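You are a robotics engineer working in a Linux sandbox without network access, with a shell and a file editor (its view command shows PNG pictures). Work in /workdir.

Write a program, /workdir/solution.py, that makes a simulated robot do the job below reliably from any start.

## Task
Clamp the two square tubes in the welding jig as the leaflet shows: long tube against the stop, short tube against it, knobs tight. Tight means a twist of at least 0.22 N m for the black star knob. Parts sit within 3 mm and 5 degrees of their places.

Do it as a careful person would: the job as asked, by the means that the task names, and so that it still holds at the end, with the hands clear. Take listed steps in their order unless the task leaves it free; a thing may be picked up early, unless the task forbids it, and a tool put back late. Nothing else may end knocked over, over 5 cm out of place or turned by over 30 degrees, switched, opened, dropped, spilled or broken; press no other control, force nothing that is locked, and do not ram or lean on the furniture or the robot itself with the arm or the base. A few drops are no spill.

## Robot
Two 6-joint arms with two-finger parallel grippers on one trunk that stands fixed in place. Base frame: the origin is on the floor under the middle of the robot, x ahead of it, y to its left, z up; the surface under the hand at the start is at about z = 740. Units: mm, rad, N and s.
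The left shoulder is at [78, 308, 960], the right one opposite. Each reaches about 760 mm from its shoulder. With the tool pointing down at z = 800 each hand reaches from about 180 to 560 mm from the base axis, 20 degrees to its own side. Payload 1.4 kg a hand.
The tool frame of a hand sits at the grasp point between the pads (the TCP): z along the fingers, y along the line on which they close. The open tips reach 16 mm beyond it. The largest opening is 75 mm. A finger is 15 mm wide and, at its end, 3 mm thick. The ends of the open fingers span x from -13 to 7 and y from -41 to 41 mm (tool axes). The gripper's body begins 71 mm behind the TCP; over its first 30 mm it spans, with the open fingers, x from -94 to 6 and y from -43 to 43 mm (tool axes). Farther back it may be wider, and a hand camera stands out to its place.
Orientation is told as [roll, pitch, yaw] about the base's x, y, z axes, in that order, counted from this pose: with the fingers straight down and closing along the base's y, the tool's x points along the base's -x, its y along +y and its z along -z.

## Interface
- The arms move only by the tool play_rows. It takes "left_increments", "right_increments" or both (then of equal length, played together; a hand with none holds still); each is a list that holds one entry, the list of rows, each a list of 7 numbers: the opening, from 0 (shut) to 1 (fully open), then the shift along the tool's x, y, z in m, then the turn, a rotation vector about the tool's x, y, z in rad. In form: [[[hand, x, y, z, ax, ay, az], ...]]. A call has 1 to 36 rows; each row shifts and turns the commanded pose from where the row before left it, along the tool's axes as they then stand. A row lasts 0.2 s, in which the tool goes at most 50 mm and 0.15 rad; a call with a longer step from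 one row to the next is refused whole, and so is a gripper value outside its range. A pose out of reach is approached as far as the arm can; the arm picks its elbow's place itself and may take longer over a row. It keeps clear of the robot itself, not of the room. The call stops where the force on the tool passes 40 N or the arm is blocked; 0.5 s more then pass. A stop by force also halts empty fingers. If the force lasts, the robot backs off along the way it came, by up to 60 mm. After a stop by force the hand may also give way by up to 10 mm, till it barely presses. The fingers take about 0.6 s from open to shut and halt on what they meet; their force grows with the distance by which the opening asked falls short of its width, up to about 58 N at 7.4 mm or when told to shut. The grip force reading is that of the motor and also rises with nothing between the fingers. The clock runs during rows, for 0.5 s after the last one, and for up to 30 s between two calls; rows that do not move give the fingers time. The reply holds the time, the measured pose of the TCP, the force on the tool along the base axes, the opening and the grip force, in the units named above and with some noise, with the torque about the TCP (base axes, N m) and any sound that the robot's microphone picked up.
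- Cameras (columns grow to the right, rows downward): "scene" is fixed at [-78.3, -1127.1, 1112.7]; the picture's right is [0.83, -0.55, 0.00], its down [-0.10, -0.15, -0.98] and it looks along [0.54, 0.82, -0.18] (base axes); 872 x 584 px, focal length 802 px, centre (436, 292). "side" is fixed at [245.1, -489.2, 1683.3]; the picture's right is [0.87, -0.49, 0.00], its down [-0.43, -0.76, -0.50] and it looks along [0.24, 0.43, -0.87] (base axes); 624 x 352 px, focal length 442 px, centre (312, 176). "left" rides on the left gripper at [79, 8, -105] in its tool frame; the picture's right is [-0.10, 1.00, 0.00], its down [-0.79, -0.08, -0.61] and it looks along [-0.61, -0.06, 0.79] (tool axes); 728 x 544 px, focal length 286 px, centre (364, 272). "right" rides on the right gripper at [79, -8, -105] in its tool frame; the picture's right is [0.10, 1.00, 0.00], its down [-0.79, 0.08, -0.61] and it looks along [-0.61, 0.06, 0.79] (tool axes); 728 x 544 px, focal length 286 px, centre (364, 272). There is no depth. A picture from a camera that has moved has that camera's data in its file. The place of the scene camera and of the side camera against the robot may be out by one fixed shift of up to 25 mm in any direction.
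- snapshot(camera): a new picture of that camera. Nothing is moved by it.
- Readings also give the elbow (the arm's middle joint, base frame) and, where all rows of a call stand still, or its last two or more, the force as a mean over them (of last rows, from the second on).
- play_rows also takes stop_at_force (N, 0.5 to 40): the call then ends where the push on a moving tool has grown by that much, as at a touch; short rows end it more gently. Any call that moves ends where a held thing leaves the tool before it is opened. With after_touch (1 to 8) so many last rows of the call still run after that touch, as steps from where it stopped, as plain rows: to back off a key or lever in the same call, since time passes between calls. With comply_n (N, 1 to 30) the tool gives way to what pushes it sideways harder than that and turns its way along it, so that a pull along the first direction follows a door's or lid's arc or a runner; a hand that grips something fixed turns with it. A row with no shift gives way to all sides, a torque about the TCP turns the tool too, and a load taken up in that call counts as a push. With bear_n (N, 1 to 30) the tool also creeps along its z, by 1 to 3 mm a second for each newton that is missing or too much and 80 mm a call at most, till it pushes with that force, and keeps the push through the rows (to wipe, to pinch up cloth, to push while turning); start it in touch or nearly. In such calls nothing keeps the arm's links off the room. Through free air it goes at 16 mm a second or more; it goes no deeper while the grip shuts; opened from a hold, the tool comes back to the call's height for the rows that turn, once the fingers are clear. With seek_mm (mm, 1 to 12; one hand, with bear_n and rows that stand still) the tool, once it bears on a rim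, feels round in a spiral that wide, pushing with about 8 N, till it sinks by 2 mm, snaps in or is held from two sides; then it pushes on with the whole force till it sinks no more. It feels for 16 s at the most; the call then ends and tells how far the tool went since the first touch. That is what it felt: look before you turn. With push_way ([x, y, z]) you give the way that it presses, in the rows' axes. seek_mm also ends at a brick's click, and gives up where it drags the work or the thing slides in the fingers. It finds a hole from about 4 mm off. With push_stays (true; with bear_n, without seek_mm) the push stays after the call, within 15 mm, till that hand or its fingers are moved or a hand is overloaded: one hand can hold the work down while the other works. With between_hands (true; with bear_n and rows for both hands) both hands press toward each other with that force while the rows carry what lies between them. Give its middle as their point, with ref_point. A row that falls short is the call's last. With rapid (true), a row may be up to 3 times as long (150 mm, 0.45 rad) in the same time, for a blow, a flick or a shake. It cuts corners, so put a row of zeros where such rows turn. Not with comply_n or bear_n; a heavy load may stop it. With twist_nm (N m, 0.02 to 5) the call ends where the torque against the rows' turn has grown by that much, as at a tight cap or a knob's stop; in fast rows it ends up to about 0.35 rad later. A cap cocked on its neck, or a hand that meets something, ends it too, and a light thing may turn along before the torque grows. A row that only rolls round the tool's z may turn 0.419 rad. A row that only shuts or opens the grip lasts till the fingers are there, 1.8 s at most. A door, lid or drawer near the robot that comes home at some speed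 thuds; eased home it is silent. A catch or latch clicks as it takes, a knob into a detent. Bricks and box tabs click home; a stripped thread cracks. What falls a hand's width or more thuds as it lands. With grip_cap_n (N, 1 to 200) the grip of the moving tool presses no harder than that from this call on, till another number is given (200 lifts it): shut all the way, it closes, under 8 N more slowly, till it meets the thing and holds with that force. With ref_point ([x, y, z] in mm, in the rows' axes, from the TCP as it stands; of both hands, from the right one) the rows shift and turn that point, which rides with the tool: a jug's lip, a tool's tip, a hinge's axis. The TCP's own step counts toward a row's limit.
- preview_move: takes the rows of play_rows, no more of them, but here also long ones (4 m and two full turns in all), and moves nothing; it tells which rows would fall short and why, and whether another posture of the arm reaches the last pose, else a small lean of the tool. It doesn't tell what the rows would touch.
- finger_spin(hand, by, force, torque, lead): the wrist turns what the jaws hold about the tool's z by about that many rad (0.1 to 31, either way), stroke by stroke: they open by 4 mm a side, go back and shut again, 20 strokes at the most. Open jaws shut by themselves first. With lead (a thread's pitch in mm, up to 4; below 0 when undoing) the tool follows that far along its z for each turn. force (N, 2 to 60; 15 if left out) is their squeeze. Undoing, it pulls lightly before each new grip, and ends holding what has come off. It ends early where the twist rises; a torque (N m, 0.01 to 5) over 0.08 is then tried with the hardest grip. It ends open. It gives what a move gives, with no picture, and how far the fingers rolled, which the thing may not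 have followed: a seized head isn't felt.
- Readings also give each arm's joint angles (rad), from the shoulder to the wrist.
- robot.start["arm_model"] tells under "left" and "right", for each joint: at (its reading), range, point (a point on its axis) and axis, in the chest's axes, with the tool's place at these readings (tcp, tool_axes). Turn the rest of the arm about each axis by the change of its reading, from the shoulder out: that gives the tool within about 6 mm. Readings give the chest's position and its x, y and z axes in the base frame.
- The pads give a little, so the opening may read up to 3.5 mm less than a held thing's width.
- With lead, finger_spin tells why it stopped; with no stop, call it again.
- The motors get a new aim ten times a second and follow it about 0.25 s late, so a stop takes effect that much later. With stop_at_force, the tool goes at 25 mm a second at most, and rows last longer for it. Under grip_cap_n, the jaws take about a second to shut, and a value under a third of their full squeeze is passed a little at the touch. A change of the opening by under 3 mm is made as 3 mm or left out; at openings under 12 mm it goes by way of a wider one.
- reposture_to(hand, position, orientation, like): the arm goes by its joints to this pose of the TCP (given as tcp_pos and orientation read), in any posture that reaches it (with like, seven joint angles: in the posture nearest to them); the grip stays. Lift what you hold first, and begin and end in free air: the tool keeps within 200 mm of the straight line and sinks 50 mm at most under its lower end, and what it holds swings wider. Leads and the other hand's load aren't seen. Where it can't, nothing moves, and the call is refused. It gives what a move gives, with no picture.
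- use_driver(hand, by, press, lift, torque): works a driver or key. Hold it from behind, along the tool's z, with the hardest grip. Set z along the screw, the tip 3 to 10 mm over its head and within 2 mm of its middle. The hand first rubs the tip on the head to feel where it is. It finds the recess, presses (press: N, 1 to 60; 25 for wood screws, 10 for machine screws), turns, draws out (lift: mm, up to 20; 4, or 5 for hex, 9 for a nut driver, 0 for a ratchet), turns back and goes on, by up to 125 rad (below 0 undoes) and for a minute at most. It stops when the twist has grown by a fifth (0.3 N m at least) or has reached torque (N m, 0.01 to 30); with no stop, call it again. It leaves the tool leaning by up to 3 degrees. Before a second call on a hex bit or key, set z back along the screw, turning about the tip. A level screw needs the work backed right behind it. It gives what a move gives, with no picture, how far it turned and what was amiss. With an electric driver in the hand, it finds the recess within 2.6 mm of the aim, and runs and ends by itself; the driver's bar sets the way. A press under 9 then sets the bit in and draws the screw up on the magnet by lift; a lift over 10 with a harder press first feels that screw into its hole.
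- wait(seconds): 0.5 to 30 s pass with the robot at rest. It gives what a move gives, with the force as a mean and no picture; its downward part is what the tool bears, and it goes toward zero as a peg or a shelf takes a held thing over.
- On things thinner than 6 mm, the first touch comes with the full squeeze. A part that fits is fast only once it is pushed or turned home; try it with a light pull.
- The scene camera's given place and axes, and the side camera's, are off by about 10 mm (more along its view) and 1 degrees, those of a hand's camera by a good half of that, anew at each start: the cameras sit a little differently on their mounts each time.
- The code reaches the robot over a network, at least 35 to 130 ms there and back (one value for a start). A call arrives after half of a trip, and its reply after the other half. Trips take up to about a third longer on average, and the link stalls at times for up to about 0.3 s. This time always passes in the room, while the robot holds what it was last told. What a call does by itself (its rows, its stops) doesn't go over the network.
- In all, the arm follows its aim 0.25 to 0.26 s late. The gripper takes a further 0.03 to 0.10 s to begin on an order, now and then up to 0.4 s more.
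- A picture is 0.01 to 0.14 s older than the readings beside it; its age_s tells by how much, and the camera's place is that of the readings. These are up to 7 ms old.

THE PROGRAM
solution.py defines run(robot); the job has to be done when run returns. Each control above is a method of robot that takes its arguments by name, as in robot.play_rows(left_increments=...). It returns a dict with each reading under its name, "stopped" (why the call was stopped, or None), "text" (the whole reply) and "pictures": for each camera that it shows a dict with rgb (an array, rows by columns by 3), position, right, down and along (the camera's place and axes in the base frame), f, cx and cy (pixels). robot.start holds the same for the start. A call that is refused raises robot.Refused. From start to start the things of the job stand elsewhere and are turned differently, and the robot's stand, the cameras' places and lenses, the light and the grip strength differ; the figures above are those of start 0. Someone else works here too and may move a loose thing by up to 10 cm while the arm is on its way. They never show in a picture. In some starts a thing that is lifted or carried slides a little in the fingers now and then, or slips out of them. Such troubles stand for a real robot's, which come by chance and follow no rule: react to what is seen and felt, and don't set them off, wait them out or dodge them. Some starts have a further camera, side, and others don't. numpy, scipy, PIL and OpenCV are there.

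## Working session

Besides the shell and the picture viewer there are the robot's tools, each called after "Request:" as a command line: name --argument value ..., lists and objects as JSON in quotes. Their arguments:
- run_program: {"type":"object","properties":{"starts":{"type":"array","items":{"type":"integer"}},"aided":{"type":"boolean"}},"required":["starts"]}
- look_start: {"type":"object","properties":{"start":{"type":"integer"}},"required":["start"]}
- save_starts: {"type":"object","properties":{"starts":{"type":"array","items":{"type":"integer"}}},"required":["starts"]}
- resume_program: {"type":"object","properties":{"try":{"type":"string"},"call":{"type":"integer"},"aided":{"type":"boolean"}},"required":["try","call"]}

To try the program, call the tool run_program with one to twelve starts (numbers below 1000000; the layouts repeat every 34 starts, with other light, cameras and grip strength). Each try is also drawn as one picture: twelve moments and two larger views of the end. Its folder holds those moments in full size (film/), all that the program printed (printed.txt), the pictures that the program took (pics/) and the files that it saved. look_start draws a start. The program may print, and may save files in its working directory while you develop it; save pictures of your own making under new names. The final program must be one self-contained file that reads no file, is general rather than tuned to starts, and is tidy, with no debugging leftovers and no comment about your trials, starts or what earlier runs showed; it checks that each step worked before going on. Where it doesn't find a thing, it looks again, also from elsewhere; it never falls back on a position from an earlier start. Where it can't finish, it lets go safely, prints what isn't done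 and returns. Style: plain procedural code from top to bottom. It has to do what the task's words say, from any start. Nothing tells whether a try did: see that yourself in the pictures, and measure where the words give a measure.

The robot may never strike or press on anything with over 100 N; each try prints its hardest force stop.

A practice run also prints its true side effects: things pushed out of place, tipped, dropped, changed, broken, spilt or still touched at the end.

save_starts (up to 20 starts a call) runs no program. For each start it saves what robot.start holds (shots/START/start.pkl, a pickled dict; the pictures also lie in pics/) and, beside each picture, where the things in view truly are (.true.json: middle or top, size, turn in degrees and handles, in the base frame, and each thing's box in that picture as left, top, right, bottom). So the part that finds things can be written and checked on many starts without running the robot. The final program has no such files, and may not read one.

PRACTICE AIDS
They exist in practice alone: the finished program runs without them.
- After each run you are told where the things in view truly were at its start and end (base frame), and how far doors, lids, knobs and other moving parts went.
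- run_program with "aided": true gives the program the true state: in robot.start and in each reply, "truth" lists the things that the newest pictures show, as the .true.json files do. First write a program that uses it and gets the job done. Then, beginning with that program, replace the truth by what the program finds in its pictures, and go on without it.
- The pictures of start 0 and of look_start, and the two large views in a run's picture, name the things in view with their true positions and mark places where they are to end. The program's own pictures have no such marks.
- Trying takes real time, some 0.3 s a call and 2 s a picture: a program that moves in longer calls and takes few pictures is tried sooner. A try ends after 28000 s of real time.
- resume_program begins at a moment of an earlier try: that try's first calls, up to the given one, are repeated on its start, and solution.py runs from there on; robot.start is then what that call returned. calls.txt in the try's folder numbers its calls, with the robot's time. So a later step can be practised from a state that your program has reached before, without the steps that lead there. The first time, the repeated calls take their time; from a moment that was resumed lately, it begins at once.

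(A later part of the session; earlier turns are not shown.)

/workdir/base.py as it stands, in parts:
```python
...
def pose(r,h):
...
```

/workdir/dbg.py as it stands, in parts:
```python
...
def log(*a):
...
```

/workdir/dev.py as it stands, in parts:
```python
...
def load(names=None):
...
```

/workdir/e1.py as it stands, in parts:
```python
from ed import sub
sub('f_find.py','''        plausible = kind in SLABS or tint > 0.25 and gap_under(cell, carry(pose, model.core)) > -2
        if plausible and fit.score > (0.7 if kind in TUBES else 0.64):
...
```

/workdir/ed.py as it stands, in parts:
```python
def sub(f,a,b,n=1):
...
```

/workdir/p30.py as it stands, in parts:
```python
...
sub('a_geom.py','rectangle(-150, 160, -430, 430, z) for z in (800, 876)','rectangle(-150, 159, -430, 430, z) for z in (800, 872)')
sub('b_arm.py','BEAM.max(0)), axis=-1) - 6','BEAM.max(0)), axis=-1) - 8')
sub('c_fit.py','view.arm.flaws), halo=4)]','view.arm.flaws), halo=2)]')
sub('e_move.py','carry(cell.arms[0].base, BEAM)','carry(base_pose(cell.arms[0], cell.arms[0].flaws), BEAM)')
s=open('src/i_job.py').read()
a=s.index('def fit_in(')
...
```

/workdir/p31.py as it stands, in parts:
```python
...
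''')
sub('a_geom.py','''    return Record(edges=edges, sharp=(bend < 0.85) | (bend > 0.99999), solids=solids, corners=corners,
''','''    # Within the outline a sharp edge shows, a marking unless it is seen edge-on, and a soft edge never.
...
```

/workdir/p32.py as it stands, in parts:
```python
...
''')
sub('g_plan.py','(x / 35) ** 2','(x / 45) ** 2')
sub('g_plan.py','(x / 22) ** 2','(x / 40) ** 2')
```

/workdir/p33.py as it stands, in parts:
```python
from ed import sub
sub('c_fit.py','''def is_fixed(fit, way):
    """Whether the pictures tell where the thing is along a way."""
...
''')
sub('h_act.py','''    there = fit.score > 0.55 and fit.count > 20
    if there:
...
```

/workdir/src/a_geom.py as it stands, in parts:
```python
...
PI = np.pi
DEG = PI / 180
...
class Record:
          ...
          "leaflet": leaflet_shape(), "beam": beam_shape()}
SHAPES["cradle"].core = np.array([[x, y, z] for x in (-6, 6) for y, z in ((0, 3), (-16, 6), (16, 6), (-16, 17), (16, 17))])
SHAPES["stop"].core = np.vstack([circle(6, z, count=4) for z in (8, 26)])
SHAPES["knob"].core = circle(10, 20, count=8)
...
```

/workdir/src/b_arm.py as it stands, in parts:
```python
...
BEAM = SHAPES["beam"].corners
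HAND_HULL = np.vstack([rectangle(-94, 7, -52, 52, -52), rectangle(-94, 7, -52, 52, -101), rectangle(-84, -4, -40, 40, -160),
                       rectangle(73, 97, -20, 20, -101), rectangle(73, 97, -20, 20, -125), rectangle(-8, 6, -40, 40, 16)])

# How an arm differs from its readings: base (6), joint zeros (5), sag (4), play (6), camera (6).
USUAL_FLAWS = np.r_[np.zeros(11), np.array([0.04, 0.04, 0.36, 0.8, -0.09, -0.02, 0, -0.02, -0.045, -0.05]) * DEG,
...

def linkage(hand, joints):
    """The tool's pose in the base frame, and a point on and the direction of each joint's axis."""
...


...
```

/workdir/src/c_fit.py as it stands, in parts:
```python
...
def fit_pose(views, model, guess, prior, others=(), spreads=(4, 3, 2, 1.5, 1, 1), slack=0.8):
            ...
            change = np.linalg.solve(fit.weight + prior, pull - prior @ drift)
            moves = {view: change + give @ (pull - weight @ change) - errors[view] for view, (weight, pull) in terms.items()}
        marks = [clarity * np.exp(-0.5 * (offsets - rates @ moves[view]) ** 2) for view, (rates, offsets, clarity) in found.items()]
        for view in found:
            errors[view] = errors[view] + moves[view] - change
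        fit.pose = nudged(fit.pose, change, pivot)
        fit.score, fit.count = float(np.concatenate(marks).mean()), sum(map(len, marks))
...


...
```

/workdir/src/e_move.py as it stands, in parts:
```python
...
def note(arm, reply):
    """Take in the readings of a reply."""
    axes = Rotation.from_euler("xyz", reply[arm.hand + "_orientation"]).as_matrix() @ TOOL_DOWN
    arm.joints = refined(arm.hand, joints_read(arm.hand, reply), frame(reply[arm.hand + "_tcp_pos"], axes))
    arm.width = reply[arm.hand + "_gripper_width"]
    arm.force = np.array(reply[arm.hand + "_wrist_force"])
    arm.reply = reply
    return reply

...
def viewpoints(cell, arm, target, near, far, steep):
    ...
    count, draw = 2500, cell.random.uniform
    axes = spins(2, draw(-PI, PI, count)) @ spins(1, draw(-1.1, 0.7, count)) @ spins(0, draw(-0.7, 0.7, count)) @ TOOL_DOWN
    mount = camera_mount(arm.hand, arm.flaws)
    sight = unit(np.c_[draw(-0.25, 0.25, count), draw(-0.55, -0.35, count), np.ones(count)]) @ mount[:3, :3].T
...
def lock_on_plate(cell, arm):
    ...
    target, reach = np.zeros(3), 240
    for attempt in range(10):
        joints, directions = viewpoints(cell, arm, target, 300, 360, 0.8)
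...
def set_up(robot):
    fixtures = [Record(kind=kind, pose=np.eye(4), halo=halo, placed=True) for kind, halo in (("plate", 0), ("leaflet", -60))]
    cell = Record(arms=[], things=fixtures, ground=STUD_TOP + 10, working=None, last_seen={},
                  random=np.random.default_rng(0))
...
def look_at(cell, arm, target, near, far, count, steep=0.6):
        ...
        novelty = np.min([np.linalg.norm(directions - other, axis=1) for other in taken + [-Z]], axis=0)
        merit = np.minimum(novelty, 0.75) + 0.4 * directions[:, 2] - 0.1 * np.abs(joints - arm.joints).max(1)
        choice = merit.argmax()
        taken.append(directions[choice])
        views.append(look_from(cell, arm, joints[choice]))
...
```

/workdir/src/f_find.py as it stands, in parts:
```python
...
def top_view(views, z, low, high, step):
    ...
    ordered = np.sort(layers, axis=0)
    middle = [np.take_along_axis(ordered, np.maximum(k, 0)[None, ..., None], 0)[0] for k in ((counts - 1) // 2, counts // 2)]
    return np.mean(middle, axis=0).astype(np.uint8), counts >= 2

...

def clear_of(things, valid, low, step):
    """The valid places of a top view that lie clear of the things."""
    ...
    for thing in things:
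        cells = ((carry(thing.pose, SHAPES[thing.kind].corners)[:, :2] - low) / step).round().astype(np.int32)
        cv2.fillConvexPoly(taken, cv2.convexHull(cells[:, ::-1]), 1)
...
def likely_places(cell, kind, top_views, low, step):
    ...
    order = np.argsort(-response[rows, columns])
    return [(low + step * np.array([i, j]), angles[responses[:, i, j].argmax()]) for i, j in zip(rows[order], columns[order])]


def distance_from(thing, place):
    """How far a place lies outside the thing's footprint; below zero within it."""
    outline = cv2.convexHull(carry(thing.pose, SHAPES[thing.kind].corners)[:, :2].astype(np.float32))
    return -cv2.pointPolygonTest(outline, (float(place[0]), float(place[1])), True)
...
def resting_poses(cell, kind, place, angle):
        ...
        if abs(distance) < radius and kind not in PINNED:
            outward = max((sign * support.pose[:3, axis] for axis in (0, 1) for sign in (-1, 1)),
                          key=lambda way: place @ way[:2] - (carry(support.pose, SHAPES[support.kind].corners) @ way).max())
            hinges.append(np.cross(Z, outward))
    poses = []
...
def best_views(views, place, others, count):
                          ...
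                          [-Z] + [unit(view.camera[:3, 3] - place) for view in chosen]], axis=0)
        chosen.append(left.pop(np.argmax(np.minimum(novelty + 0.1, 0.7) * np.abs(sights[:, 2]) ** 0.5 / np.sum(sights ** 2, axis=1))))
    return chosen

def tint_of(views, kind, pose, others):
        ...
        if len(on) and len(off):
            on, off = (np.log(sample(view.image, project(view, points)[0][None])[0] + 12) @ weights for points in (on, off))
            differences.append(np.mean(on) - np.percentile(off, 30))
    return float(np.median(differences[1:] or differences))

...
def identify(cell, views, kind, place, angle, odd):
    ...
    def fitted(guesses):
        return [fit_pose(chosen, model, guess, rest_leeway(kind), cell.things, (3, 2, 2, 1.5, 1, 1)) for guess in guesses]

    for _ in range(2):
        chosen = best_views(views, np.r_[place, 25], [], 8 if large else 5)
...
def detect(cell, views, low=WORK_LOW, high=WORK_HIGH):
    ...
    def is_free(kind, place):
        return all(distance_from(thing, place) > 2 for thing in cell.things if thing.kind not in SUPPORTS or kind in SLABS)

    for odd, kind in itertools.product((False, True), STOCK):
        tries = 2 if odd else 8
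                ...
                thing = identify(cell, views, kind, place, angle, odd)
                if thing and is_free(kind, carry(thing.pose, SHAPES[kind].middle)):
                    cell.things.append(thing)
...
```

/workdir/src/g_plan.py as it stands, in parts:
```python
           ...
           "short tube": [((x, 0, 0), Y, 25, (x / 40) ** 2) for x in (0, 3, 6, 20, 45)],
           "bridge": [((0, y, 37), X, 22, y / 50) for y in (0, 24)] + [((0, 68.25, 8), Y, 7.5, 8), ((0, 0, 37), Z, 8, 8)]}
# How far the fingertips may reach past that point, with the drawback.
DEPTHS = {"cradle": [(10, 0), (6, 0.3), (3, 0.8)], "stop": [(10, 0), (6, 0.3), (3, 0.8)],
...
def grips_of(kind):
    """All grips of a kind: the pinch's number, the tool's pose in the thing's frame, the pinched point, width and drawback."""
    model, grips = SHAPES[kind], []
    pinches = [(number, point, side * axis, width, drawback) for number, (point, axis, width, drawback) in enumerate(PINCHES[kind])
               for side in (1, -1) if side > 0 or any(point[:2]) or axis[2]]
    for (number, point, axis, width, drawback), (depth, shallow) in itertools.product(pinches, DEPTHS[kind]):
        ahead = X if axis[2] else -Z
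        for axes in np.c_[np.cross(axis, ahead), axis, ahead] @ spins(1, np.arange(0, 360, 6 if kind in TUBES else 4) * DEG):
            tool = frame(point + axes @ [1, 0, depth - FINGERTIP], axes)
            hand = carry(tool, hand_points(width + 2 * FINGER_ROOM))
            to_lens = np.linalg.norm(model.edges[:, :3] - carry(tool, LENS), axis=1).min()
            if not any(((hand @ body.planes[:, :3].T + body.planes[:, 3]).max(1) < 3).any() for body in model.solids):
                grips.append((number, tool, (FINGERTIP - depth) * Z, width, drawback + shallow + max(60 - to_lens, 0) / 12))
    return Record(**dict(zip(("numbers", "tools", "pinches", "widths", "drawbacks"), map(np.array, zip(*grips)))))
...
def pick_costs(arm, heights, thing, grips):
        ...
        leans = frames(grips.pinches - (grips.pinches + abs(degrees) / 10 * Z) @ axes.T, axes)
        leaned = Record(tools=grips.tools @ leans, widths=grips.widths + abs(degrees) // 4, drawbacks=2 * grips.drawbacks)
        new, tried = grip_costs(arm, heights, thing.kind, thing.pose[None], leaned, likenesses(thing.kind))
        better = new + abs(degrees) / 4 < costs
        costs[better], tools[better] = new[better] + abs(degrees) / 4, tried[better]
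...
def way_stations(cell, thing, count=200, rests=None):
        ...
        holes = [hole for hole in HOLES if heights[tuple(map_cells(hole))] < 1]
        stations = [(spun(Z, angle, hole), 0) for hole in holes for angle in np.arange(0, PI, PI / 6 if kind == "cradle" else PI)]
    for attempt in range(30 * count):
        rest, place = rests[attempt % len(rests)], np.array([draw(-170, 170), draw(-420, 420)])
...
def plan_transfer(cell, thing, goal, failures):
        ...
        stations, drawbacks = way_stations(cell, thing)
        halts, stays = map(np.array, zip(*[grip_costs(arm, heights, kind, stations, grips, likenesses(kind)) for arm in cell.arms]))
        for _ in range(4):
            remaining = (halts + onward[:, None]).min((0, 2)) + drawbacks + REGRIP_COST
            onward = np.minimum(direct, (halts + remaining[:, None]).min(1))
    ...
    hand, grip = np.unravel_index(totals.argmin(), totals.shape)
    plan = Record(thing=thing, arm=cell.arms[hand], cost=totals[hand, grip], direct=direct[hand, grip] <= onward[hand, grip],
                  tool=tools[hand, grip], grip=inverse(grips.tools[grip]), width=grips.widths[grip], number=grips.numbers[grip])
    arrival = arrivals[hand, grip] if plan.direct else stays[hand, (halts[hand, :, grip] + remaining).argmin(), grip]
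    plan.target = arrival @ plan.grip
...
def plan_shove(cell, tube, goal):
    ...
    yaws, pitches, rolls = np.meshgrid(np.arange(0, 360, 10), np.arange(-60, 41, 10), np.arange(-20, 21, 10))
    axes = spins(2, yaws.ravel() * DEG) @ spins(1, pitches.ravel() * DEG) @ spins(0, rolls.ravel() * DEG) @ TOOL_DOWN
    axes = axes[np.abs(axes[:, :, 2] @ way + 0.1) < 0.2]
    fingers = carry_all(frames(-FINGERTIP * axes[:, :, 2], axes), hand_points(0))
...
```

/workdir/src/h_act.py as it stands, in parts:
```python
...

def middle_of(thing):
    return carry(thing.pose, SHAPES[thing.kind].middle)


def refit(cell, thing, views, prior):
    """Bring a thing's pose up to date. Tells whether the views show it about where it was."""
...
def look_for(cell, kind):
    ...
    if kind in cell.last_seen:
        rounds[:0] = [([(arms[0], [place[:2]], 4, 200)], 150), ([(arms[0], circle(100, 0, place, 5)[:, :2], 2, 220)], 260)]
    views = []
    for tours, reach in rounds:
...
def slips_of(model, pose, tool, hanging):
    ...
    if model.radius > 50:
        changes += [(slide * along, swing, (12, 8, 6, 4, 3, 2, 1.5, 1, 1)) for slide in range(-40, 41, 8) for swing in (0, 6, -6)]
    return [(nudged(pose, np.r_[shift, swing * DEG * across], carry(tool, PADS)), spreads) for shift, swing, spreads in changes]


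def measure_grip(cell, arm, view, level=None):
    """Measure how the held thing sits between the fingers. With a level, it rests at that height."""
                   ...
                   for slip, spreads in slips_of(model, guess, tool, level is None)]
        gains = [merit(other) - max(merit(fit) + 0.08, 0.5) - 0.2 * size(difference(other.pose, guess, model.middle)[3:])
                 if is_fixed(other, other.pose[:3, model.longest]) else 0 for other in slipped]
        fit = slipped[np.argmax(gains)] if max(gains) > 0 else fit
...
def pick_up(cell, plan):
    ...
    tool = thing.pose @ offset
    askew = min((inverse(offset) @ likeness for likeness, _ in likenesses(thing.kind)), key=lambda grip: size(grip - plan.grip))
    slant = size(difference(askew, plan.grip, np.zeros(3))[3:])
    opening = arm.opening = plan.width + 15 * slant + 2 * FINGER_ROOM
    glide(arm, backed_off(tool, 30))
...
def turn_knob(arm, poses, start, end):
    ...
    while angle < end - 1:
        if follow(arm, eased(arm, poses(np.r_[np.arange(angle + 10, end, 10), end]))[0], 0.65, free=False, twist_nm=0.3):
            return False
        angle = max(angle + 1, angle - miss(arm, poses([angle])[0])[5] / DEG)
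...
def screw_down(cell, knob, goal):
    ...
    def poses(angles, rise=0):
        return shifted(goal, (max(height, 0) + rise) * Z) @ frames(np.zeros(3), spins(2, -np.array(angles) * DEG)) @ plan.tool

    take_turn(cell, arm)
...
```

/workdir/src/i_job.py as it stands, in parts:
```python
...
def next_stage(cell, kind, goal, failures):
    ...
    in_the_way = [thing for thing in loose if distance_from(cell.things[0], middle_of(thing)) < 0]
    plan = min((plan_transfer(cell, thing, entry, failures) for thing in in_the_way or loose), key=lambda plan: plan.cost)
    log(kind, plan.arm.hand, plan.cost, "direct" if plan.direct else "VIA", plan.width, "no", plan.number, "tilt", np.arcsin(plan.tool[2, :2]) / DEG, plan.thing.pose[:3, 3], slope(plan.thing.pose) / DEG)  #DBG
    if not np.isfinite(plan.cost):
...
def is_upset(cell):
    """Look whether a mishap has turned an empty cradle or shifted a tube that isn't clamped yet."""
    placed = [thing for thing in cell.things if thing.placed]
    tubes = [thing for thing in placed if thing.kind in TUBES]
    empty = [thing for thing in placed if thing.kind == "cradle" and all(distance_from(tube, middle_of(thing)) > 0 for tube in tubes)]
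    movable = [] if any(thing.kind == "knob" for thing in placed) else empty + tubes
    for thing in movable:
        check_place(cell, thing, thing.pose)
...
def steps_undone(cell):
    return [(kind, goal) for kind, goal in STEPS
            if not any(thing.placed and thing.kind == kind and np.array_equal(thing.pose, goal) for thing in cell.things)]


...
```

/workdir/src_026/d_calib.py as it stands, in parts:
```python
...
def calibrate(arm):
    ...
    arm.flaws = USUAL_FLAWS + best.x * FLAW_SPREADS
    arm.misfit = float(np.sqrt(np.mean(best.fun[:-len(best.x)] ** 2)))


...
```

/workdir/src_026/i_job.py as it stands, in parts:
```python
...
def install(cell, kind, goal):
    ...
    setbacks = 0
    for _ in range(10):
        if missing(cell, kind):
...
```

```bash
cd /workdir && rm -rf src_030 && cp -r src src_030 && cat > e2.py <<'EOF'
from ed import sub
sub('a_geom.py','''SHAPES["cradle"].core = np.array([[x, y, z] for x in (-6, 6) for y, z in ((0, 3), (-16, 6), (16, 6), (-16, 17), (16, 17))])
''','''
# Points well within each part, at which its colour is read.
SHAPES["cradle"].core = np.vstack([profile([(0, 3), (-16, 6), (16, 6), (-16, 17), (16, 17)], x) for x in (-6, 6)])
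''')
sub('b_arm.py','''HAND_HULL = np.vstack([rectangle(-94, 7, -52, 52, -52), rectangle(-94, 7, -52, 52, -101), rectangle(-84, -4, -40, 40, -160),
                       rectangle(73, 97, -20, 20, -101), rectangle(73, 97, -20, 20, -125), rectangle(-8, 6, -40, 40, 16)])
''','''HAND_HULL = np.vstack([rectangle(-94, 7, -52, 52, -52), rectangle(-94, 7, -52, 52, -101),
                       rectangle(73, 97, -20, 20, -101), rectangle(73, 97, -20, 20, -125),
                       rectangle(-84, -4, -40, 40, -160), rectangle(-8, 6, -40, 40, 16)])
''')
sub('c_fit.py','''            moves = {view: change + give @ (pull - weight @ change) - errors[view] for view, (weight, pull) in terms.items()}
        marks = [clarity * np.exp(-0.5 * (offsets - rates @ moves[view]) ** 2) for view, (rates, offsets, clarity) in found.items()]
''','''            moves = {view: change + give @ (pull - weight @ change) - errors[view]
                     for view, (weight, pull) in terms.items()}
        marks = [clarity * np.exp(-0.5 * (offsets - rates @ moves[view]) ** 2)
                 for view, (rates, offsets, clarity) in found.items()]
''')
sub('d_calib.py','''    arm.misfit = float(np.sqrt(np.mean(best.fun[:-len(best.x)] ** 2)))
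''','''    arm.misfit = float(np.sqrt(np.mean(best.fun[:-len(best.x)] ** 2)))  #DBG
''')
sub('e_move.py','''    arm.force = np.array(reply[arm.hand + "_wrist_force"])
''','''    arm.force = np.array(reply[arm.hand + "_wrist_force"])  #DBG
''')
sub('e_move.py','''    axes = spins(2, draw(-PI, PI, count)) @ spins(1, draw(-1.1, 0.7, count)) @ spins(0, draw(-0.7, 0.7, count)) @ TOOL_DOWN
''','''    axes = pointing(draw(-PI, PI, count), draw(-1.1, 0.7, count), draw(-0.7, 0.7, count))
''')
sub('g_plan.py','''    axes = spins(2, yaws.ravel() * DEG) @ spins(1, pitches.ravel() * DEG) @ spins(0, rolls.ravel() * DEG) @ TOOL_DOWN
''','''    axes = pointing(yaws.ravel() * DEG, pitches.ravel() * DEG, rolls.ravel() * DEG)
''')
sub('b_arm.py','''def linkage(hand, joints):''','''def pointing(yaw, pitch, roll):
    """The tool's axes at these angles from pointing straight down."""
    return spins(2, yaw) @ spins(1, pitch) @ spins(0, roll) @ TOOL_DOWN


def linkage(hand, joints):''')
sub('e_move.py','''    axes = Rotation.from_euler("xyz", reply[arm.hand + "_orientation"]).as_matrix() @ TOOL_DOWN
''','''    axes = pointing(*reply[arm.hand + "_orientation"][::-1])
''')
sub('e_move.py','''    fixtures = [Record(kind=kind, pose=np.eye(4), halo=halo, placed=True) for kind, halo in (("plate", 0), ("leaflet", -60))]
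''','''    """What is known at the start: the arms' readings, and a rough guess at where the jig stands."""
    fixtures = [Record(kind="plate", pose=np.eye(4), halo=0, placed=True),
                Record(kind="leaflet", pose=np.eye(4), halo=-60, placed=True)]
''')
sub('e_move.py','for attempt in range(10):','for _ in range(10):')
sub('e_move.py','''        merit = np.minimum(novelty, 0.75) + 0.4 * directions[:, 2] - 0.1 * np.abs(joints - arm.joints).max(1)
        choice = merit.argmax()
''','''        effort = np.abs(joints - arm.joints).max(1)
        choice = np.argmax(np.minimum(novelty, 0.75) + 0.4 * directions[:, 2] - 0.1 * effort)
''')
sub('f_find.py','''    middle = [np.take_along_axis(ordered, np.maximum(k, 0)[None, ..., None], 0)[0] for k in ((counts - 1) // 2, counts // 2)]
''','''    middle = [np.take_along_axis(ordered, np.maximum(rank, 0)[None, ..., None], 0)[0]
              for rank in ((counts - 1) // 2, counts // 2)]
''')
sub('f_find.py','''    return [(low + step * np.array([i, j]), angles[responses[:, i, j].argmax()]) for i, j in zip(rows[order], columns[order])]
''','''    return [(low + step * np.array([i, j]), angles[responses[:, i, j].argmax()])
            for i, j in zip(rows[order], columns[order])]
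''')
sub('f_find.py','''            outward = max((sign * support.pose[:3, axis] for axis in (0, 1) for sign in (-1, 1)),
                          key=lambda way: place @ way[:2] - (carry(support.pose, SHAPES[support.kind].corners) @ way).max())
''','''            outward = max((sign * support.pose[:3, axis] for axis in (0, 1) for sign in (-1, 1)),
                          key=lambda way: place @ way[:2] - (corners_of(support) @ way).max())
''')
sub('f_find.py','''def clear_of(things, valid, low, step):''','''def corners_of(thing):
    return carry(thing.pose, SHAPES[thing.kind].corners)


def middle_of(thing):
    return carry(thing.pose, SHAPES[thing.kind].middle)


def clear_of(things, valid, low, step):''')
sub('h_act.py','''def middle_of(thing):
    return carry(thing.pose, SHAPES[thing.kind].middle)


''','')
sub('f_find.py','((carry(thing.pose, SHAPES[thing.kind].corners)[:, :2] - low)','((corners_of(thing)[:, :2] - low)')
sub('f_find.py','cv2.convexHull(carry(thing.pose, SHAPES[thing.kind].corners)[:, :2]','cv2.convexHull(corners_of(thing)[:, :2]')
sub('f_find.py','is_free(kind, carry(thing.pose, SHAPES[kind].middle))','is_free(kind, middle_of(thing))')
sub('f_find.py','''        chosen.append(left.pop(np.argmax(np.minimum(novelty + 0.1, 0.7) * np.abs(sights[:, 2]) ** 0.5 / np.sum(sights ** 2, axis=1))))
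''','''        detail = np.abs(sights[:, 2]) ** 0.5 / np.sum(sights ** 2, axis=1)
        chosen.append(left.pop(np.argmax(np.minimum(novelty + 0.1, 0.7) * detail)))
''')
sub('f_find.py','''            on, off = (np.log(sample(view.image, project(view, points)[0][None])[0] + 12) @ weights for points in (on, off))
''','''            on, off = (np.log(sample(view.image, project(view, points)[0][None])[0] + 12) @ weights
                       for points in (on, off))
''')
sub('f_find.py','''        return [fit_pose(chosen, model, guess, rest_leeway(kind), cell.things, (3, 2, 2, 1.5, 1, 1)) for guess in guesses]
''','''        return [fit_pose(chosen, model, guess, rest_leeway(kind), cell.things, (3, 2, 2, 1.5, 1, 1))
                for guess in guesses]
''')
sub('f_find.py','''        return all(distance_from(thing, place) > 2 for thing in cell.things if thing.kind not in SUPPORTS or kind in SLABS)
''','''        return all(distance_from(thing, place) > 2 for thing in cell.things
                   if thing.kind not in SUPPORTS or kind in SLABS)
''')
sub('g_plan.py','''           "bridge": [((0, y, 37), X, 22, y / 50) for y in (0, 24)] + [((0, 68.25, 8), Y, 7.5, 8), ((0, 0, 37), Z, 8, 8)]}
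''','''           "bridge": [((0, 0, 37), X, 22, 0), ((0, 24, 37), X, 22, 0.48), ((0, 68.25, 8), Y, 7.5, 8),
                      ((0, 0, 37), Z, 8, 8)]}
''')
sub('g_plan.py','''    """All grips of a kind: the pinch's number, the tool's pose in the thing's frame, the pinched point, width and drawback."""
''','''    """All grips of a kind: the pinch's number, the tool's pose on the thing, the pinched point, width and drawback."""
''')
sub('g_plan.py','''    pinches = [(number, point, side * axis, width, drawback) for number, (point, axis, width, drawback) in enumerate(PINCHES[kind])
''','''    swings = spins(1, np.arange(0, 360, 6 if kind in TUBES else 4) * DEG)
    pinches = [(number, point, side * axis, width, drawback)
               for number, (point, axis, width, drawback) in enumerate(PINCHES[kind])
''')
sub('g_plan.py','''np.c_[np.cross(axis, ahead), axis, ahead] @ spins(1, np.arange(0, 360, 6 if kind in TUBES else 4) * DEG):''','''np.c_[np.cross(axis, ahead), axis, ahead] @ swings:''')
sub('g_plan.py','''            to_lens = np.linalg.norm(model.edges[:, :3] - carry(tool, LENS), axis=1).min()
''','''            near_lens = max(60 - np.linalg.norm(model.edges[:, :3] - carry(tool, LENS), axis=1).min(), 0) / 12
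''')
sub('g_plan.py','drawback + shallow + max(60 - to_lens, 0) / 12))','drawback + shallow + near_lens))')
sub('g_plan.py','''        leaned = Record(tools=grips.tools @ leans, widths=grips.widths + abs(degrees) // 4, drawbacks=2 * grips.drawbacks)
''','''        leaned = Record(tools=grips.tools @ leans, widths=grips.widths + abs(degrees) // 4,
                        drawbacks=2 * grips.drawbacks)
''')
sub('g_plan.py','''        stations = [(spun(Z, angle, hole), 0) for hole in holes for angle in np.arange(0, PI, PI / 6 if kind == "cradle" else PI)]
''','''        angles = np.arange(0, PI, PI / 6 if kind == "cradle" else PI)
        stations = [(spun(Z, angle, hole), 0) for hole in holes for angle in angles]
''')
sub('g_plan.py','''        halts, stays = map(np.array, zip(*[grip_costs(arm, heights, kind, stations, grips, likenesses(kind)) for arm in cell.arms]))
''','''        halts, stays = map(np.array, zip(*[grip_costs(arm, heights, kind, stations, grips, likenesses(kind))
                                           for arm in cell.arms]))
''')
sub('g_plan.py','''    plan = Record(thing=thing, arm=cell.arms[hand], cost=totals[hand, grip], direct=direct[hand, grip] <= onward[hand, grip],
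                  tool=tools[hand, grip], grip=inverse(grips.tools[grip]), width=grips.widths[grip], number=grips.numbers[grip])
''','''    plan = Record(thing=thing, arm=cell.arms[hand], cost=totals[hand, grip], tool=tools[hand, grip],
                  grip=inverse(grips.tools[grip]), width=grips.widths[grip], number=grips.numbers[grip],
                  direct=direct[hand, grip] <= onward[hand, grip])
''')
sub('h_act.py','''        rounds[:0] = [([(arms[0], [place[:2]], 4, 200)], 150), ([(arms[0], circle(100, 0, place, 5)[:, :2], 2, 220)], 260)]
''','''        around = circle(100, 0, place, 5)[:, :2]
        rounds[:0] = [([(arms[0], [place[:2]], 4, 200)], 150), ([(arms[0], around, 2, 220)], 260)]
''')
sub('h_act.py','''        changes += [(slide * along, swing, (12, 8, 6, 4, 3, 2, 1.5, 1, 1)) for slide in range(-40, 41, 8) for swing in (0, 6, -6)]
    return [(nudged(pose, np.r_[shift, swing * DEG * across], carry(tool, PADS)), spreads) for shift, swing, spreads in changes]
''','''        changes += [(slide * along, swing, (12, 8, 6, 4, 3, 2, 1.5, 1, 1)) for slide in range(-40, 41, 8)
                    for swing in (0, 6, -6)]
    return [(nudged(pose, np.r_[shift, swing * DEG * across], carry(tool, PADS)), spreads)
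            for shift, swing, spreads in changes]
''')
sub('h_act.py','''        gains = [merit(other) - max(merit(fit) + 0.08, 0.5) - 0.2 * size(difference(other.pose, guess, model.middle)[3:])
''','''        to_beat = max(merit(fit) + 0.08, 0.5)
        gains = [merit(other) - to_beat - 0.2 * size(difference(other.pose, guess, model.middle)[3:])
''')
sub('h_act.py','''    askew = min((inverse(offset) @ likeness for likeness, _ in likenesses(thing.kind)), key=lambda grip: size(grip - plan.grip))
''','''    askew = min((inverse(offset) @ likeness for likeness, _ in likenesses(thing.kind)),
                key=lambda grip: size(grip - plan.grip))
''')
sub('h_act.py','''        if follow(arm, eased(arm, poses(np.r_[np.arange(angle + 10, end, 10), end]))[0], 0.65, free=False, twist_nm=0.3):
''','''        stroke = eased(arm, poses(np.r_[np.arange(angle + 10, end, 10), end]))[0]
        if follow(arm, stroke, 0.65, free=False, twist_nm=0.3):
''')
sub('h_act.py','''        return shifted(goal, (max(height, 0) + rise) * Z) @ frames(np.zeros(3), spins(2, -np.array(angles) * DEG)) @ plan.tool
''','''        return goal @ frames((max(height, 0) + rise) * Z, spins(2, -np.array(angles) * DEG)) @ plan.tool
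''')
sub('i_job.py','''    plan = min((plan_transfer(cell, thing, entry, failures) for thing in in_the_way or loose), key=lambda plan: plan.cost)
''','''    plans = [plan_transfer(cell, thing, entry, failures) for thing in in_the_way or loose]
    plan = min(plans, key=lambda plan: plan.cost)
''')
sub('i_job.py','''    empty = [thing for thing in placed if thing.kind == "cradle" and all(distance_from(tube, middle_of(thing)) > 0 for tube in tubes)]
''','''    empty = [thing for thing in placed
             if thing.kind == "cradle" and all(distance_from(tube, middle_of(thing)) > 0 for tube in tubes)]
''')
sub('i_job.py','''    return [(kind, goal) for kind, goal in STEPS
            if not any(thing.placed and thing.kind == kind and np.array_equal(thing.pose, goal) for thing in cell.things)]
''','''    placed = [thing for thing in cell.things if thing.placed]
    return [(kind, goal) for kind, goal in STEPS
            if not any(thing.kind == kind and np.array_equal(thing.pose, goal) for thing in placed)]
''')
EOF
python3 e2.py && python3 lint.py && awk 'length>120 && !/#DBG/ {print FILENAME": "FNR": "length": "$0}' src/*.py; python3 build.py; python3 - <<'EOF'
import sys; sys.path.insert(0,'/workdir')
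from dev import *
ns=load();globals().update(ns)
o=[0.3,-0.4,1.2]
print(np.abs(pointing(*o[::-1])-Rotation.from_euler('xyz',o).as_matrix()@TOOL_DOWN).max())
d=pickle.load(open('/workdir/shots/0/start.pkl','rb')) if os.path.exists('/workdir/shots/0/start.pkl') else None
print(type(d['left_orientation']) if d else None)
EOF
tail -c 200 src/g_plan.py | cat -A | tail -8; head -3 src/h_act.py; tail -c 100 src/h_act.py | cat -A; head -4 src/i_job.py | cat -A
```

```text
unused top ['run']
attrs never read {'gauge'}
2103 lines
1.1102230246251565e-16
<class 'list'>
(Record(cost=totals[start, grip], arm=arm, tool=grips.tools[grip],$
                                start=10.0 * start, end=10.0 * (start + steps)))$
    return min(plans, key=lambda plan: plan.cost)$
$
$
# ---------------------------------------------------------------- keeping track of the things

SURVEY = [(-150, 200), (-150, 400), (10, 410), (170, 400), (170, 220), (10, 240)]
d, arm.held_width, arm.grip = knob, KNOB_WIDTH, inverse(plan.tool)$
    let_go(arm)$
    return tight$
$
$
# ---------------------------------------------------------------- the job$
$
```

Request:
run_program --starts '[100,101,102,103,104,105,106,107,108,109]'

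```text
start 100: the program ran to its end; ended at 1112 s after 518 calls; force stops 0; side effects: none; picture: runs/031_start100/film.png
truly, at the start (base frame, mm): fixture plate middle [390.0, 180.0, 781.0], turned -90.0 degrees; blue tube cradle middle [398.0, 608.0, 760.0], turned -122.0 degrees; blue tube cradle middle [204.0, 498.0, 760.0], turned 103.0 degrees; blue tube cradle middle [370.0, 480.0, 762.0], turned -90.0 degrees; blue tube cradle middle [370.0, 400.0, 762.0], turned -90.0 degrees; orange end stop middle [576.0, 499.0, 765.0], turned 54.0 degrees; long square tube middle [533.0, -115.0, 752.0], turned -88.0 degrees; short square tube middle [405.0, -115.0, 770.0], turned -90.0 degrees; red clamp bridge middle [340.0, -115.0, 778.0], turned -90.0 degrees; black star knob middle [197.0, -68.0, 754.0], turned -72.0 degrees; black star knob middle [185.0, -137.0, 754.0], turned 81.0 degrees; tube board middle [360.0, -115.0, 749.0], turned -90.0 degrees; locator rack middle [370.0, 440.0, 749.0], turned -90.0 degrees
truly, at the end (base frame, mm): fixture plate middle [390.0, 180.0, 781.0], turned -90.0 degrees; blue tube cradle middle [440.0, 130.0, 770.0], turned 90.0 degrees; blue tube cradle middle [440.0, 230.0, 770.0], turned -90.0 degrees; blue tube cradle middle [390.0, 180.0, 770.0], turned 180.0 degrees; blue tube cradle middle [340.0, 181.0, 770.0], turned 179.0 degrees; orange end stop middle [440.0, 281.0, 775.0], turned -20.0 degrees; long square tube middle [441.0, 169.0, 786.0], turned -90.0 degrees; short square tube middle [368.0, 180.0, 786.0], turned -1.0 degrees; red clamp bridge middle [366.0, 179.0, 786.0], turned -90.0 degrees; black star knob middle [365.0, 225.0, 821.0], turned 178.0 degrees; black star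 knob middle [365.0, 135.0, 821.0], turned -80.0 degrees; locator rack middle [370.0, 440.0, 749.0], turned -90.0 degrees

start 101: the program ran to its end; ended at 1162 s after 558 calls; force stops 0; side effects: none; picture: runs/031_start101/film.png
truly, at the start (base frame, mm): fixture plate middle [440.0, -20.0, 781.0], turned -90.0 degrees; blue tube cradle middle [448.0, 391.0, 760.0], turned 48.0 degrees; blue tube cradle middle [316.0, 412.0, 760.0], turned 159.0 degrees; blue tube cradle middle [420.0, 280.0, 762.0], turned -90.0 degrees; blue tube cradle middle [420.0, 200.0, 762.0], turned -90.0 degrees; orange end stop middle [596.0, 277.0, 765.0], turned -152.0 degrees; long square tube middle [546.0, -285.0, 769.0], turned -55.0 degrees; short square tube middle [446.0, -303.0, 770.0], turned -87.0 degrees; red clamp bridge middle [381.0, -307.0, 778.0], turned -87.0 degrees; black star knob middle [326.0, -238.0, 772.0], turned -147.0 degrees; black star knob middle [331.0, -400.0, 772.0], turned -115.0 degrees; tube board middle [401.0, -306.0, 749.0], turned -87.0 degrees; locator rack middle [420.0, 240.0, 749.0], turned -90.0 degrees
truly, at the end (base frame, mm): fixture plate middle [440.0, -20.0, 781.0], turned -90.0 degrees; blue tube cradle middle [490.0, 30.0, 770.0], turned -90.0 degrees; blue tube cradle middle [440.0, -20.0, 770.0], turned 180.0 degrees; blue tube cradle middle [390.0, -20.0, 770.0], turned 1.0 degrees; blue tube cradle middle [490.0, -70.0, 770.0], turned -90.0 degrees; orange end stop middle [490.0, 80.0, 775.0], turned 178.0 degrees; long square tube middle [491.0, -31.0, 786.0], turned 90.0 degrees; short square tube middle [417.0, -20.0, 786.0], turned 1.0 degrees; red clamp bridge middle [415.0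, -20.0, 786.0], turned 90.0 degrees; black star knob middle [415.0, -65.0, 821.0], turned 119.0 degrees; black star knob middle [415.0, 25.0, 821.0], turned -93.0 degrees; tube board middle [401.0, -306.0, 749.0], turned -87.0 degrees; locator rack middle [420.0, 240.0, 749.0], turned -90.0 degrees
Trying again: the short tube is no longer where it was

start 102: the program ran to its end; ended at 805 s after 491 calls; force stops 0; side effects: none; picture: runs/031_start102/film.png
truly, at the start (base frame, mm): fixture plate middle [540.0, -20.0, 781.0], turned -90.0 degrees; blue tube cradle middle [446.0, 432.0, 760.0], turned 145.0 degrees; blue tube cradle middle [440.0, 200.0, 762.0], turned -90.0 degrees; blue tube cradle middle [520.0, 280.0, 762.0], turned -90.0 degrees; blue tube cradle middle [520.0, 200.0, 762.0], turned -90.0 degrees; orange end stop middle [754.0, 242.0, 765.0], turned -154.0 degrees; long square tube middle [714.0, -324.0, 752.0], turned 103.0 degrees; short square tube middle [559.0, -319.0, 770.0], turned -93.0 degrees; red clamp bridge middle [505.0, -282.0, 778.0], turned 81.0 degrees; black star knob middle [385.0, -284.0, 772.0], turned -124.0 degrees; black star knob middle [521.0, -415.0, 772.0], turned 81.0 degrees; tube board middle [514.0, -316.0, 749.0], turned -93.0 degrees; locator rack middle [520.0, 240.0, 749.0], turned -90.0 degrees
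truly, at the end (base frame, mm): fixture plate middle [540.0, -20.0, 781.0], turned -90.0 degrees; blue tube cradle middle [590.0, 30.0, 770.0], turned 90.0 degrees; blue tube cradle middle [490.0, -20.0, 770.0], turned 0.0 degrees; blue tube cradle middle [540.0, -20.0, 770.0], turned 180.0 degrees; blue tube cradle middle [590.0, -70.0, 770.0], turned -90.0 degrees; orange end stop middle [590.0, 80.0, 775.0], turned 160.0 degrees; long square tube middle [760.0, -422.0, 752.0], turned 95.0 degrees; short square tube middle [559.0, -319.0, 770.0], turned -93.0 degrees; red clamp bridge middle [505.0, -282.0, 778.0], turned 81.0 degrees; black star knob middle [385.0, -284.0, 772.0], turned -124.0 degrees; black star knob middle [521.0, -415.0, 772.0], turned 81.0 degrees; tube board middle [514.0, -316.0, 749.0], turned -93.0 degrees; locator rack middle [519.0, 240.0, 749.0], turned -90.0 degrees
Trying again: the cradle has shifted in the fingers
Trying again: the long tube is no longer where it was
Trying again: the long tube was not gripped as meant
Trying again: the long tube was not gripped as meant
Trying again: the long tube lies where no grip takes it to its place
Trying again: the long tube lies where no grip takes it to its place
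Trying again: the long tube lies where no grip takes it to its place
Trying again: the long tube lies where no grip takes it to its place
Trying again: the long tube lies where no grip takes it to its place
Trying again: the long tube lies where no grip takes it to its place
Trying again: the long tube lies where no grip takes it to its place
Trying again: the long tube lies where no grip takes it to its place
Trying again: the long tube lies where no grip takes it to its place
Stopped: the long tube does not get into its place
Not done: long tube, short tube, bridge, knob, knob

start 103: the program ran to its end; ended at 1185 s after 569 calls; force stops 0; side effects: none; picture: runs/031_start103/film.png
truly, at the start (base frame, mm): fixture plate middle [490.0, 30.0, 781.0], turned -90.0 degrees; blue tube cradle middle [651.0, 358.0, 760.0], turned 101.0 degrees; blue tube cradle middle [367.0, 463.0, 760.0], turned -162.0 degrees; blue tube cradle middle [470.0, 330.0, 762.0], turned -90.0 degrees; blue tube cradle middle [470.0, 250.0, 762.0], turned -90.0 degrees; orange end stop middle [550.0, 290.0, 767.0], turned -90.0 degrees; long square tube middle [571.0, -286.0, 770.0], turned -97.0 degrees; short square tube middle [506.0, -278.0, 770.0], turned -97.0 degrees; red clamp bridge middle [442.0, -270.0, 778.0], turned -97.0 degrees; black star knob middle [313.0, -187.0, 754.0], turned 76.0 degrees; black star knob middle [357.0, -377.0, 772.0], turned 56.0 degrees; locator rack middle [470.0, 290.0, 749.0], turned -90.0 degrees; tube board middle [462.0, -273.0, 749.0], turned -97.0 degrees
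truly, at the end (base frame, mm): fixture plate middle [490.0, 30.0, 781.0], turned -90.0 degrees; blue tube cradle middle [540.0, -20.0, 770.0], turned 90.0 degrees; blue tube cradle middle [540.0, 81.0, 770.0], turned 90.0 degrees; blue tube cradle middle [440.0, 30.0, 770.0], turned 180.0 degrees; blue tube cradle middle [490.0, 30.0, 770.0], turned 0.0 degrees; orange end stop middle [540.0, 131.0, 775.0], turned -104.0 degrees; long square tube middle [540.0, 19.0, 786.0], turned -90.0 degrees; short square tube middle [468.0, 30.0, 786.0], turned -180.0 degrees; red clamp bridge middle [465.0, 30.0, 786.0], turned -90.0 degrees; black star knob middle [465.0, -15.0, 821.0], turned 100.0 degrees; black star knob middle [465.0, 75.0, 821.0], turned 29.0 degrees; locator rack middle [470.0, 290.0, 749.0], turned -90.0 degrees; tube board middle [462.0, -273.0, 749.0], turned -97.0 degrees

start 104: the program ran to its end; ended at 1116 s after 522 calls; force stops 0; side effects: none; picture: runs/031_start104/film.png
truly, at the start (base frame, mm): fixture plate middle [540.0, 180.0, 781.0], turned -90.0 degrees; blue tube cradle middle [331.0, 266.0, 760.0], turned 180.0 degrees; blue tube cradle middle [351.0, 478.0, 760.0], turned -56.0 degrees; blue tube cradle middle [520.0, 480.0, 762.0], turned -90.0 degrees; blue tube cradle middle [520.0, 400.0, 762.0], turned -90.0 degrees; orange end stop middle [600.0, 440.0, 767.0], turned -90.0 degrees; long square tube middle [620.0, -115.0, 770.0], turned -90.0 degrees; short square tube middle [555.0, -115.0, 770.0], turned -90.0 degrees; red clamp bridge middle [496.0, -73.0, 778.0], turned 83.0 degrees; black star knob middle [335.0, -52.0, 754.0], turned 43.0 degrees; black star knob middle [397.0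, -194.0, 772.0], turned -80.0 degrees; locator rack middle [520.0, 440.0, 749.0], turned -90.0 degrees; tube board middle [510.0, -115.0, 749.0], turned -90.0 degrees
truly, at the end (base frame, mm): fixture plate middle [540.0, 180.0, 781.0], turned -90.0 degrees; blue tube cradle middle [540.0, 180.0, 770.0], turned -180.0 degrees; blue tube cradle middle [590.0, 230.0, 770.0], turned -91.0 degrees; blue tube cradle middle [590.0, 130.0, 770.0], turned -90.0 degrees; blue tube cradle middle [490.0, 180.0, 770.0], turned 180.0 degrees; orange end stop middle [591.0, 281.0, 775.0], turned -101.0 degrees; long square tube middle [590.0, 169.0, 786.0], turned 90.0 degrees; short square tube middle [518.0, 181.0, 786.0], turned 180.0 degrees; red clamp bridge middle [516.0, 181.0, 786.0], turned 90.0 degrees; black star knob middle [515.0, 225.0, 821.0], turned 29.0 degrees; black star knob middle [515.0, 135.0, 821.0], turned -19.0 degrees; locator rack middle [520.0, 439.0, 749.0], turned -90.0 degrees

start 105: the program ran to its end; ended at 1158 s after 543 calls; force stops 0; side effects: none; picture: runs/031_start105/film.png
truly, at the start (base frame, mm): fixture plate middle [440.0, 30.0, 781.0], turned -90.0 degrees; blue tube cradle middle [299.0, 417.0, 760.0], turned -158.0 degrees; blue tube cradle middle [256.0, -78.0, 760.0], turned 110.0 degrees; blue tube cradle middle [420.0, 330.0, 762.0], turned -90.0 degrees; blue tube cradle middle [420.0, 250.0, 762.0], turned -90.0 degrees; orange end stop middle [665.0, 302.0, 765.0], turned -33.0 degrees; long square tube middle [516.0, -261.0, 770.0], turned -92.0 degrees; short square tube middle [451.0, -259.0, 770.0], turned -92.0 degrees; red clamp bridge middle [386.0, -256.0, 778.0],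 turned -92.0 degrees; black star knob middle [240.0, -195.0, 757.0], turned 83.0 degrees; black star knob middle [314.0, -332.0, 772.0], turned -104.0 degrees; tube board middle [406.0, -257.0, 749.0], turned -92.0 degrees; locator rack middle [420.0, 290.0, 749.0], turned -90.0 degrees
truly, at the end (base frame, mm): fixture plate middle [440.0, 30.0, 781.0], turned -90.0 degrees; blue tube cradle middle [390.0, 30.0, 770.0], turned 0.0 degrees; blue tube cradle middle [490.0, 80.0, 770.0], turned 90.0 degrees; blue tube cradle middle [440.0, 30.0, 770.0], turned -180.0 degrees; blue tube cradle middle [490.0, -20.0, 770.0], turned -90.0 degrees; orange end stop middle [490.0, 130.0, 775.0], turned -91.0 degrees; long square tube middle [491.0, 19.0, 786.0], turned -90.0 degrees; short square tube middle [418.0, 30.0, 786.0], turned -180.0 degrees; red clamp bridge middle [416.0, 30.0, 786.0], turned -90.0 degrees; black star knob middle [415.0, -15.0, 821.0], turned 27.0 degrees; black star knob middle [415.0, 75.0, 821.0], turned -153.0 degrees; locator rack middle [420.0, 290.0, 749.0], turned -90.0 degrees; tube board middle [406.0, -257.0, 749.0], turned -92.0 degrees
Trying again: the cradle slipped out of the fingers

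start 106: the program ran to its end; ended at 1354 s after 700 calls; force stops 0; side effects: none; picture: runs/031_start106/film.png
truly, at the start (base frame, mm): fixture plate middle [490.0, 80.0, 781.0], turned -90.0 degrees; blue tube cradle middle [269.0, 280.0, 760.0], turned 166.0 degrees; blue tube cradle middle [357.0, 450.0, 757.0], turned 7.0 degrees; blue tube cradle middle [470.0, 380.0, 762.0], turned -90.0 degrees; blue tube cradle middle [470.0, 300.0, 762.0], turned -90.0 degrees; orange end stop middle [706.0, 337.0, 765.0], turned -2.0 degrees; long square tube middle [609.0, -234.0, 768.0], turned -119.0 degrees; short square tube middle [498.0, -239.0, 770.0], turned 94.0 degrees; red clamp bridge middle [440.0, -214.0, 778.0], turned -92.0 degrees; black star knob middle [349.0, -158.0, 772.0], turned 113.0 degrees; black star knob middle [396.0, -377.0, 757.0], turned 177.0 degrees; locator rack middle [470.0, 340.0, 749.0], turned -90.0 degrees; tube board middle [460.0, -215.0, 749.0], turned -92.0 degrees
truly, at the end (base frame, mm): fixture plate middle [490.0, 80.0, 781.0], turned -90.0 degrees; blue tube cradle middle [540.0, 130.0, 770.0], turned -89.0 degrees; blue tube cradle middle [540.0, 30.0, 770.0], turned -90.0 degrees; blue tube cradle middle [490.0, 80.0, 770.0], turned -180.0 degrees; blue tube cradle middle [441.0, 80.0, 770.0], turned 180.0 degrees; orange end stop middle [540.0, 180.0, 775.0], turned -46.0 degrees; long square tube middle [541.0, 69.0, 786.0], turned -90.0 degrees; short square tube middle [468.0, 80.0, 786.0], turned 0.0 degrees; red clamp bridge middle [466.0, 81.0, 786.0], turned -90.0 degrees; black star knob middle [465.0, 125.0, 821.0], turned 134.0 degrees; black star knob middle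 [465.0, 35.0, 821.0], turned -161.0 degrees; locator rack middle [470.0, 340.0, 749.0], turned -90.0 degrees; tube board middle [460.0, -215.0, 749.0], turned -92.0 degrees
Trying again: the short tube is no longer where it was
Trying again: the knob doesn't go into its place

start 107: the program ran to its end; ended at 1326 s after 652 calls; force stops 0; side effects: none; picture: runs/031_start107/film.png
truly, at the start (base frame, mm): fixture plate middle [540.0, 130.0, 781.0], turned -90.0 degrees; blue tube cradle middle [453.0, 509.0, 751.0], turned -74.0 degrees; blue tube cradle middle [366.0, 500.0, 760.0], turned -130.0 degrees; blue tube cradle middle [520.0, 430.0, 762.0], turned -90.0 degrees; blue tube cradle middle [520.0, 350.0, 762.0], turned -90.0 degrees; orange end stop middle [687.0, 431.0, 751.0], turned 92.0 degrees; long square tube middle [682.0, -144.0, 764.0], turned 67.0 degrees; short square tube middle [559.0, -158.0, 770.0], turned -89.0 degrees; red clamp bridge middle [494.0, -158.0, 778.0], turned -89.0 degrees; black star knob middle [432.0, -56.0, 772.0], turned -48.0 degrees; black star knob middle [389.0, -191.0, 772.0], turned 11.0 degrees; locator rack middle [520.0, 390.0, 749.0], turned -90.0 degrees; tube board middle [514.0, -158.0, 749.0], turned -89.0 degrees
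truly, at the end (base frame, mm): fixture plate middle [540.0, 130.0, 781.0], turned -90.0 degrees; blue tube cradle middle [490.0, 131.0, 770.0], turned 179.0 degrees; blue tube cradle middle [590.0, 180.0, 770.0], turned -90.0 degrees; blue tube cradle middle [590.0, 80.0, 770.0], turned -90.0 degrees; blue tube cradle middle [540.0, 130.0, 770.0], turned 180.0 degrees; orange end stop middle [590.0, 231.0, 775.0], turned 63.0 degrees; long square tube middle [591.0, 119.0, 786.0], turned 90.0 degrees; short square tube middle [518.0, 130.0, 786.0], turned 179.0 degrees; red clamp bridge middle [515.0, 130.0, 786.0], turned -91.0 degrees; black star knob middle [515.0, 175.0, 821.0], turned -32.0 degrees; black star knob middle [515.0, 85.0, 821.0], turned 10.0 degrees; locator rack middle [520.0, 390.0, 749.0], turned -90.0 degrees
Trying again: the cradle has shifted in the fingers

start 108: the program ran to its end; ended at 1353 s after 681 calls; force stops 0; side effects: none; picture: runs/031_start108/film.png
truly, at the start (base frame, mm): fixture plate middle [540.0, 80.0, 781.0], turned -90.0 degrees; blue tube cradle middle [440.0, 380.0, 762.0], turned -90.0 degrees; blue tube cradle middle [471.0, 460.0, 751.0], turned -60.0 degrees; blue tube cradle middle [520.0, 380.0, 762.0], turned -90.0 degrees; blue tube cradle middle [520.0, 300.0, 762.0], turned -90.0 degrees; orange end stop middle [688.0, 393.0, 751.0], turned 88.0 degrees; long square tube middle [681.0, -228.0, 765.0], turned -26.0 degrees; short square tube middle [547.0, -225.0, 770.0], turned -94.0 degrees; red clamp bridge middle [494.0, -223.0, 778.0], turned -88.0 degrees; black star knob middle [428.0, -118.0, 772.0], turned 23.0 degrees; black star knob middle [392.0,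 -314.0, 772.0], turned 22.0 degrees; locator rack middle [520.0, 340.0, 749.0], turned -90.0 degrees; tube board middle [502.0, -222.0, 749.0], turned -94.0 degrees
truly, at the end (base frame, mm): fixture plate middle [540.0, 80.0, 781.0], turned -90.0 degrees; blue tube cradle middle [540.0, 80.0, 770.0], turned 180.0 degrees; blue tube cradle middle [490.0, 80.0, 770.0], turned 180.0 degrees; blue tube cradle middle [590.0, 30.0, 770.0], turned -90.0 degrees; blue tube cradle middle [590.0, 131.0, 770.0], turned -90.0 degrees; orange end stop middle [590.0, 181.0, 775.0], turned 38.0 degrees; long square tube middle [591.0, 69.0, 786.0], turned 90.0 degrees; short square tube middle [518.0, 80.0, 786.0], turned 180.0 degrees; red clamp bridge middle [516.0, 81.0, 786.0], turned -90.0 degrees; black star knob middle [515.0, 125.0, 821.0], turned 26.0 degrees; black star knob middle [515.0, 35.0, 821.0], turned -59.0 degrees; locator rack middle [519.0, 340.0, 749.0], turned -90.0 degrees; tube board middle [502.0, -222.0, 749.0], turned -94.0 degrees
Trying again: the stop has shifted in the fingers

start 109: the program ran to its end; ended at 1260 s after 594 calls; force stops 0; side effects: none; picture: runs/031_start109/film.png
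truly, at the start (base frame, mm): fixture plate middle [490.0, -20.0, 781.0], turned -90.0 degrees; blue tube cradle middle [293.0, 314.0, 760.0], turned -25.0 degrees; blue tube cradle middle [533.0, 367.0, 760.0], turned 27.0 degrees; blue tube cradle middle [470.0, 280.0, 762.0], turned -90.0 degrees; blue tube cradle middle [470.0, 200.0, 762.0], turned -90.0 degrees; orange end stop middle [550.0, 240.0, 767.0], turned -90.0 degrees; long square tube middle [581.0, -306.0, 770.0], turned 92.0 degrees; short square tube middle [509.0, -320.0, 770.0], turned -91.0 degrees; red clamp bridge middle [444.0, -318.0, 778.0], turned -91.0 degrees; black star knob middle [282.0, -298.0, 757.0], turned -90.0 degrees; black star knob middle [268.0, -363.0, 754.0], turned 89.0 degrees; tube board middle [464.0, -319.0, 749.0], turned -91.0 degrees; locator rack middle [470.0, 240.0, 749.0], turned -90.0 degrees
truly, at the end (base frame, mm): fixture plate middle [490.0, -20.0, 781.0], turned -90.0 degrees; blue tube cradle middle [440.0, -20.0, 770.0], turned -179.0 degrees; blue tube cradle middle [540.0, 31.0, 770.0], turned -90.0 degrees; blue tube cradle middle [490.0, -19.0, 770.0], turned -180.0 degrees; blue tube cradle middle [540.0, -70.0, 770.0], turned -90.0 degrees; orange end stop middle [540.0, 81.0, 775.0], turned -90.0 degrees; long square tube middle [541.0, -31.0, 786.0], turned -90.0 degrees; short square tube middle [468.0, -20.0, 786.0], turned -179.0 degrees; red clamp bridge middle [465.0, -20.0, 786.0], turned -90.0 degrees; black star knob middle [465.0, -65.0, 821.0], turned 112.0 degrees; black star knob middle [465.0, 25.0, 821.0], turned -169.0 degrees; tube board middle [464.0, -319.0, 749.0], turned -91.0 degrees; locator rack middle [470.0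, 240.0, 749.0], turned -90.0 degrees
Trying again: the cradle slipped out of the fingers
Trying again: the long tube was not gripped as meant
```

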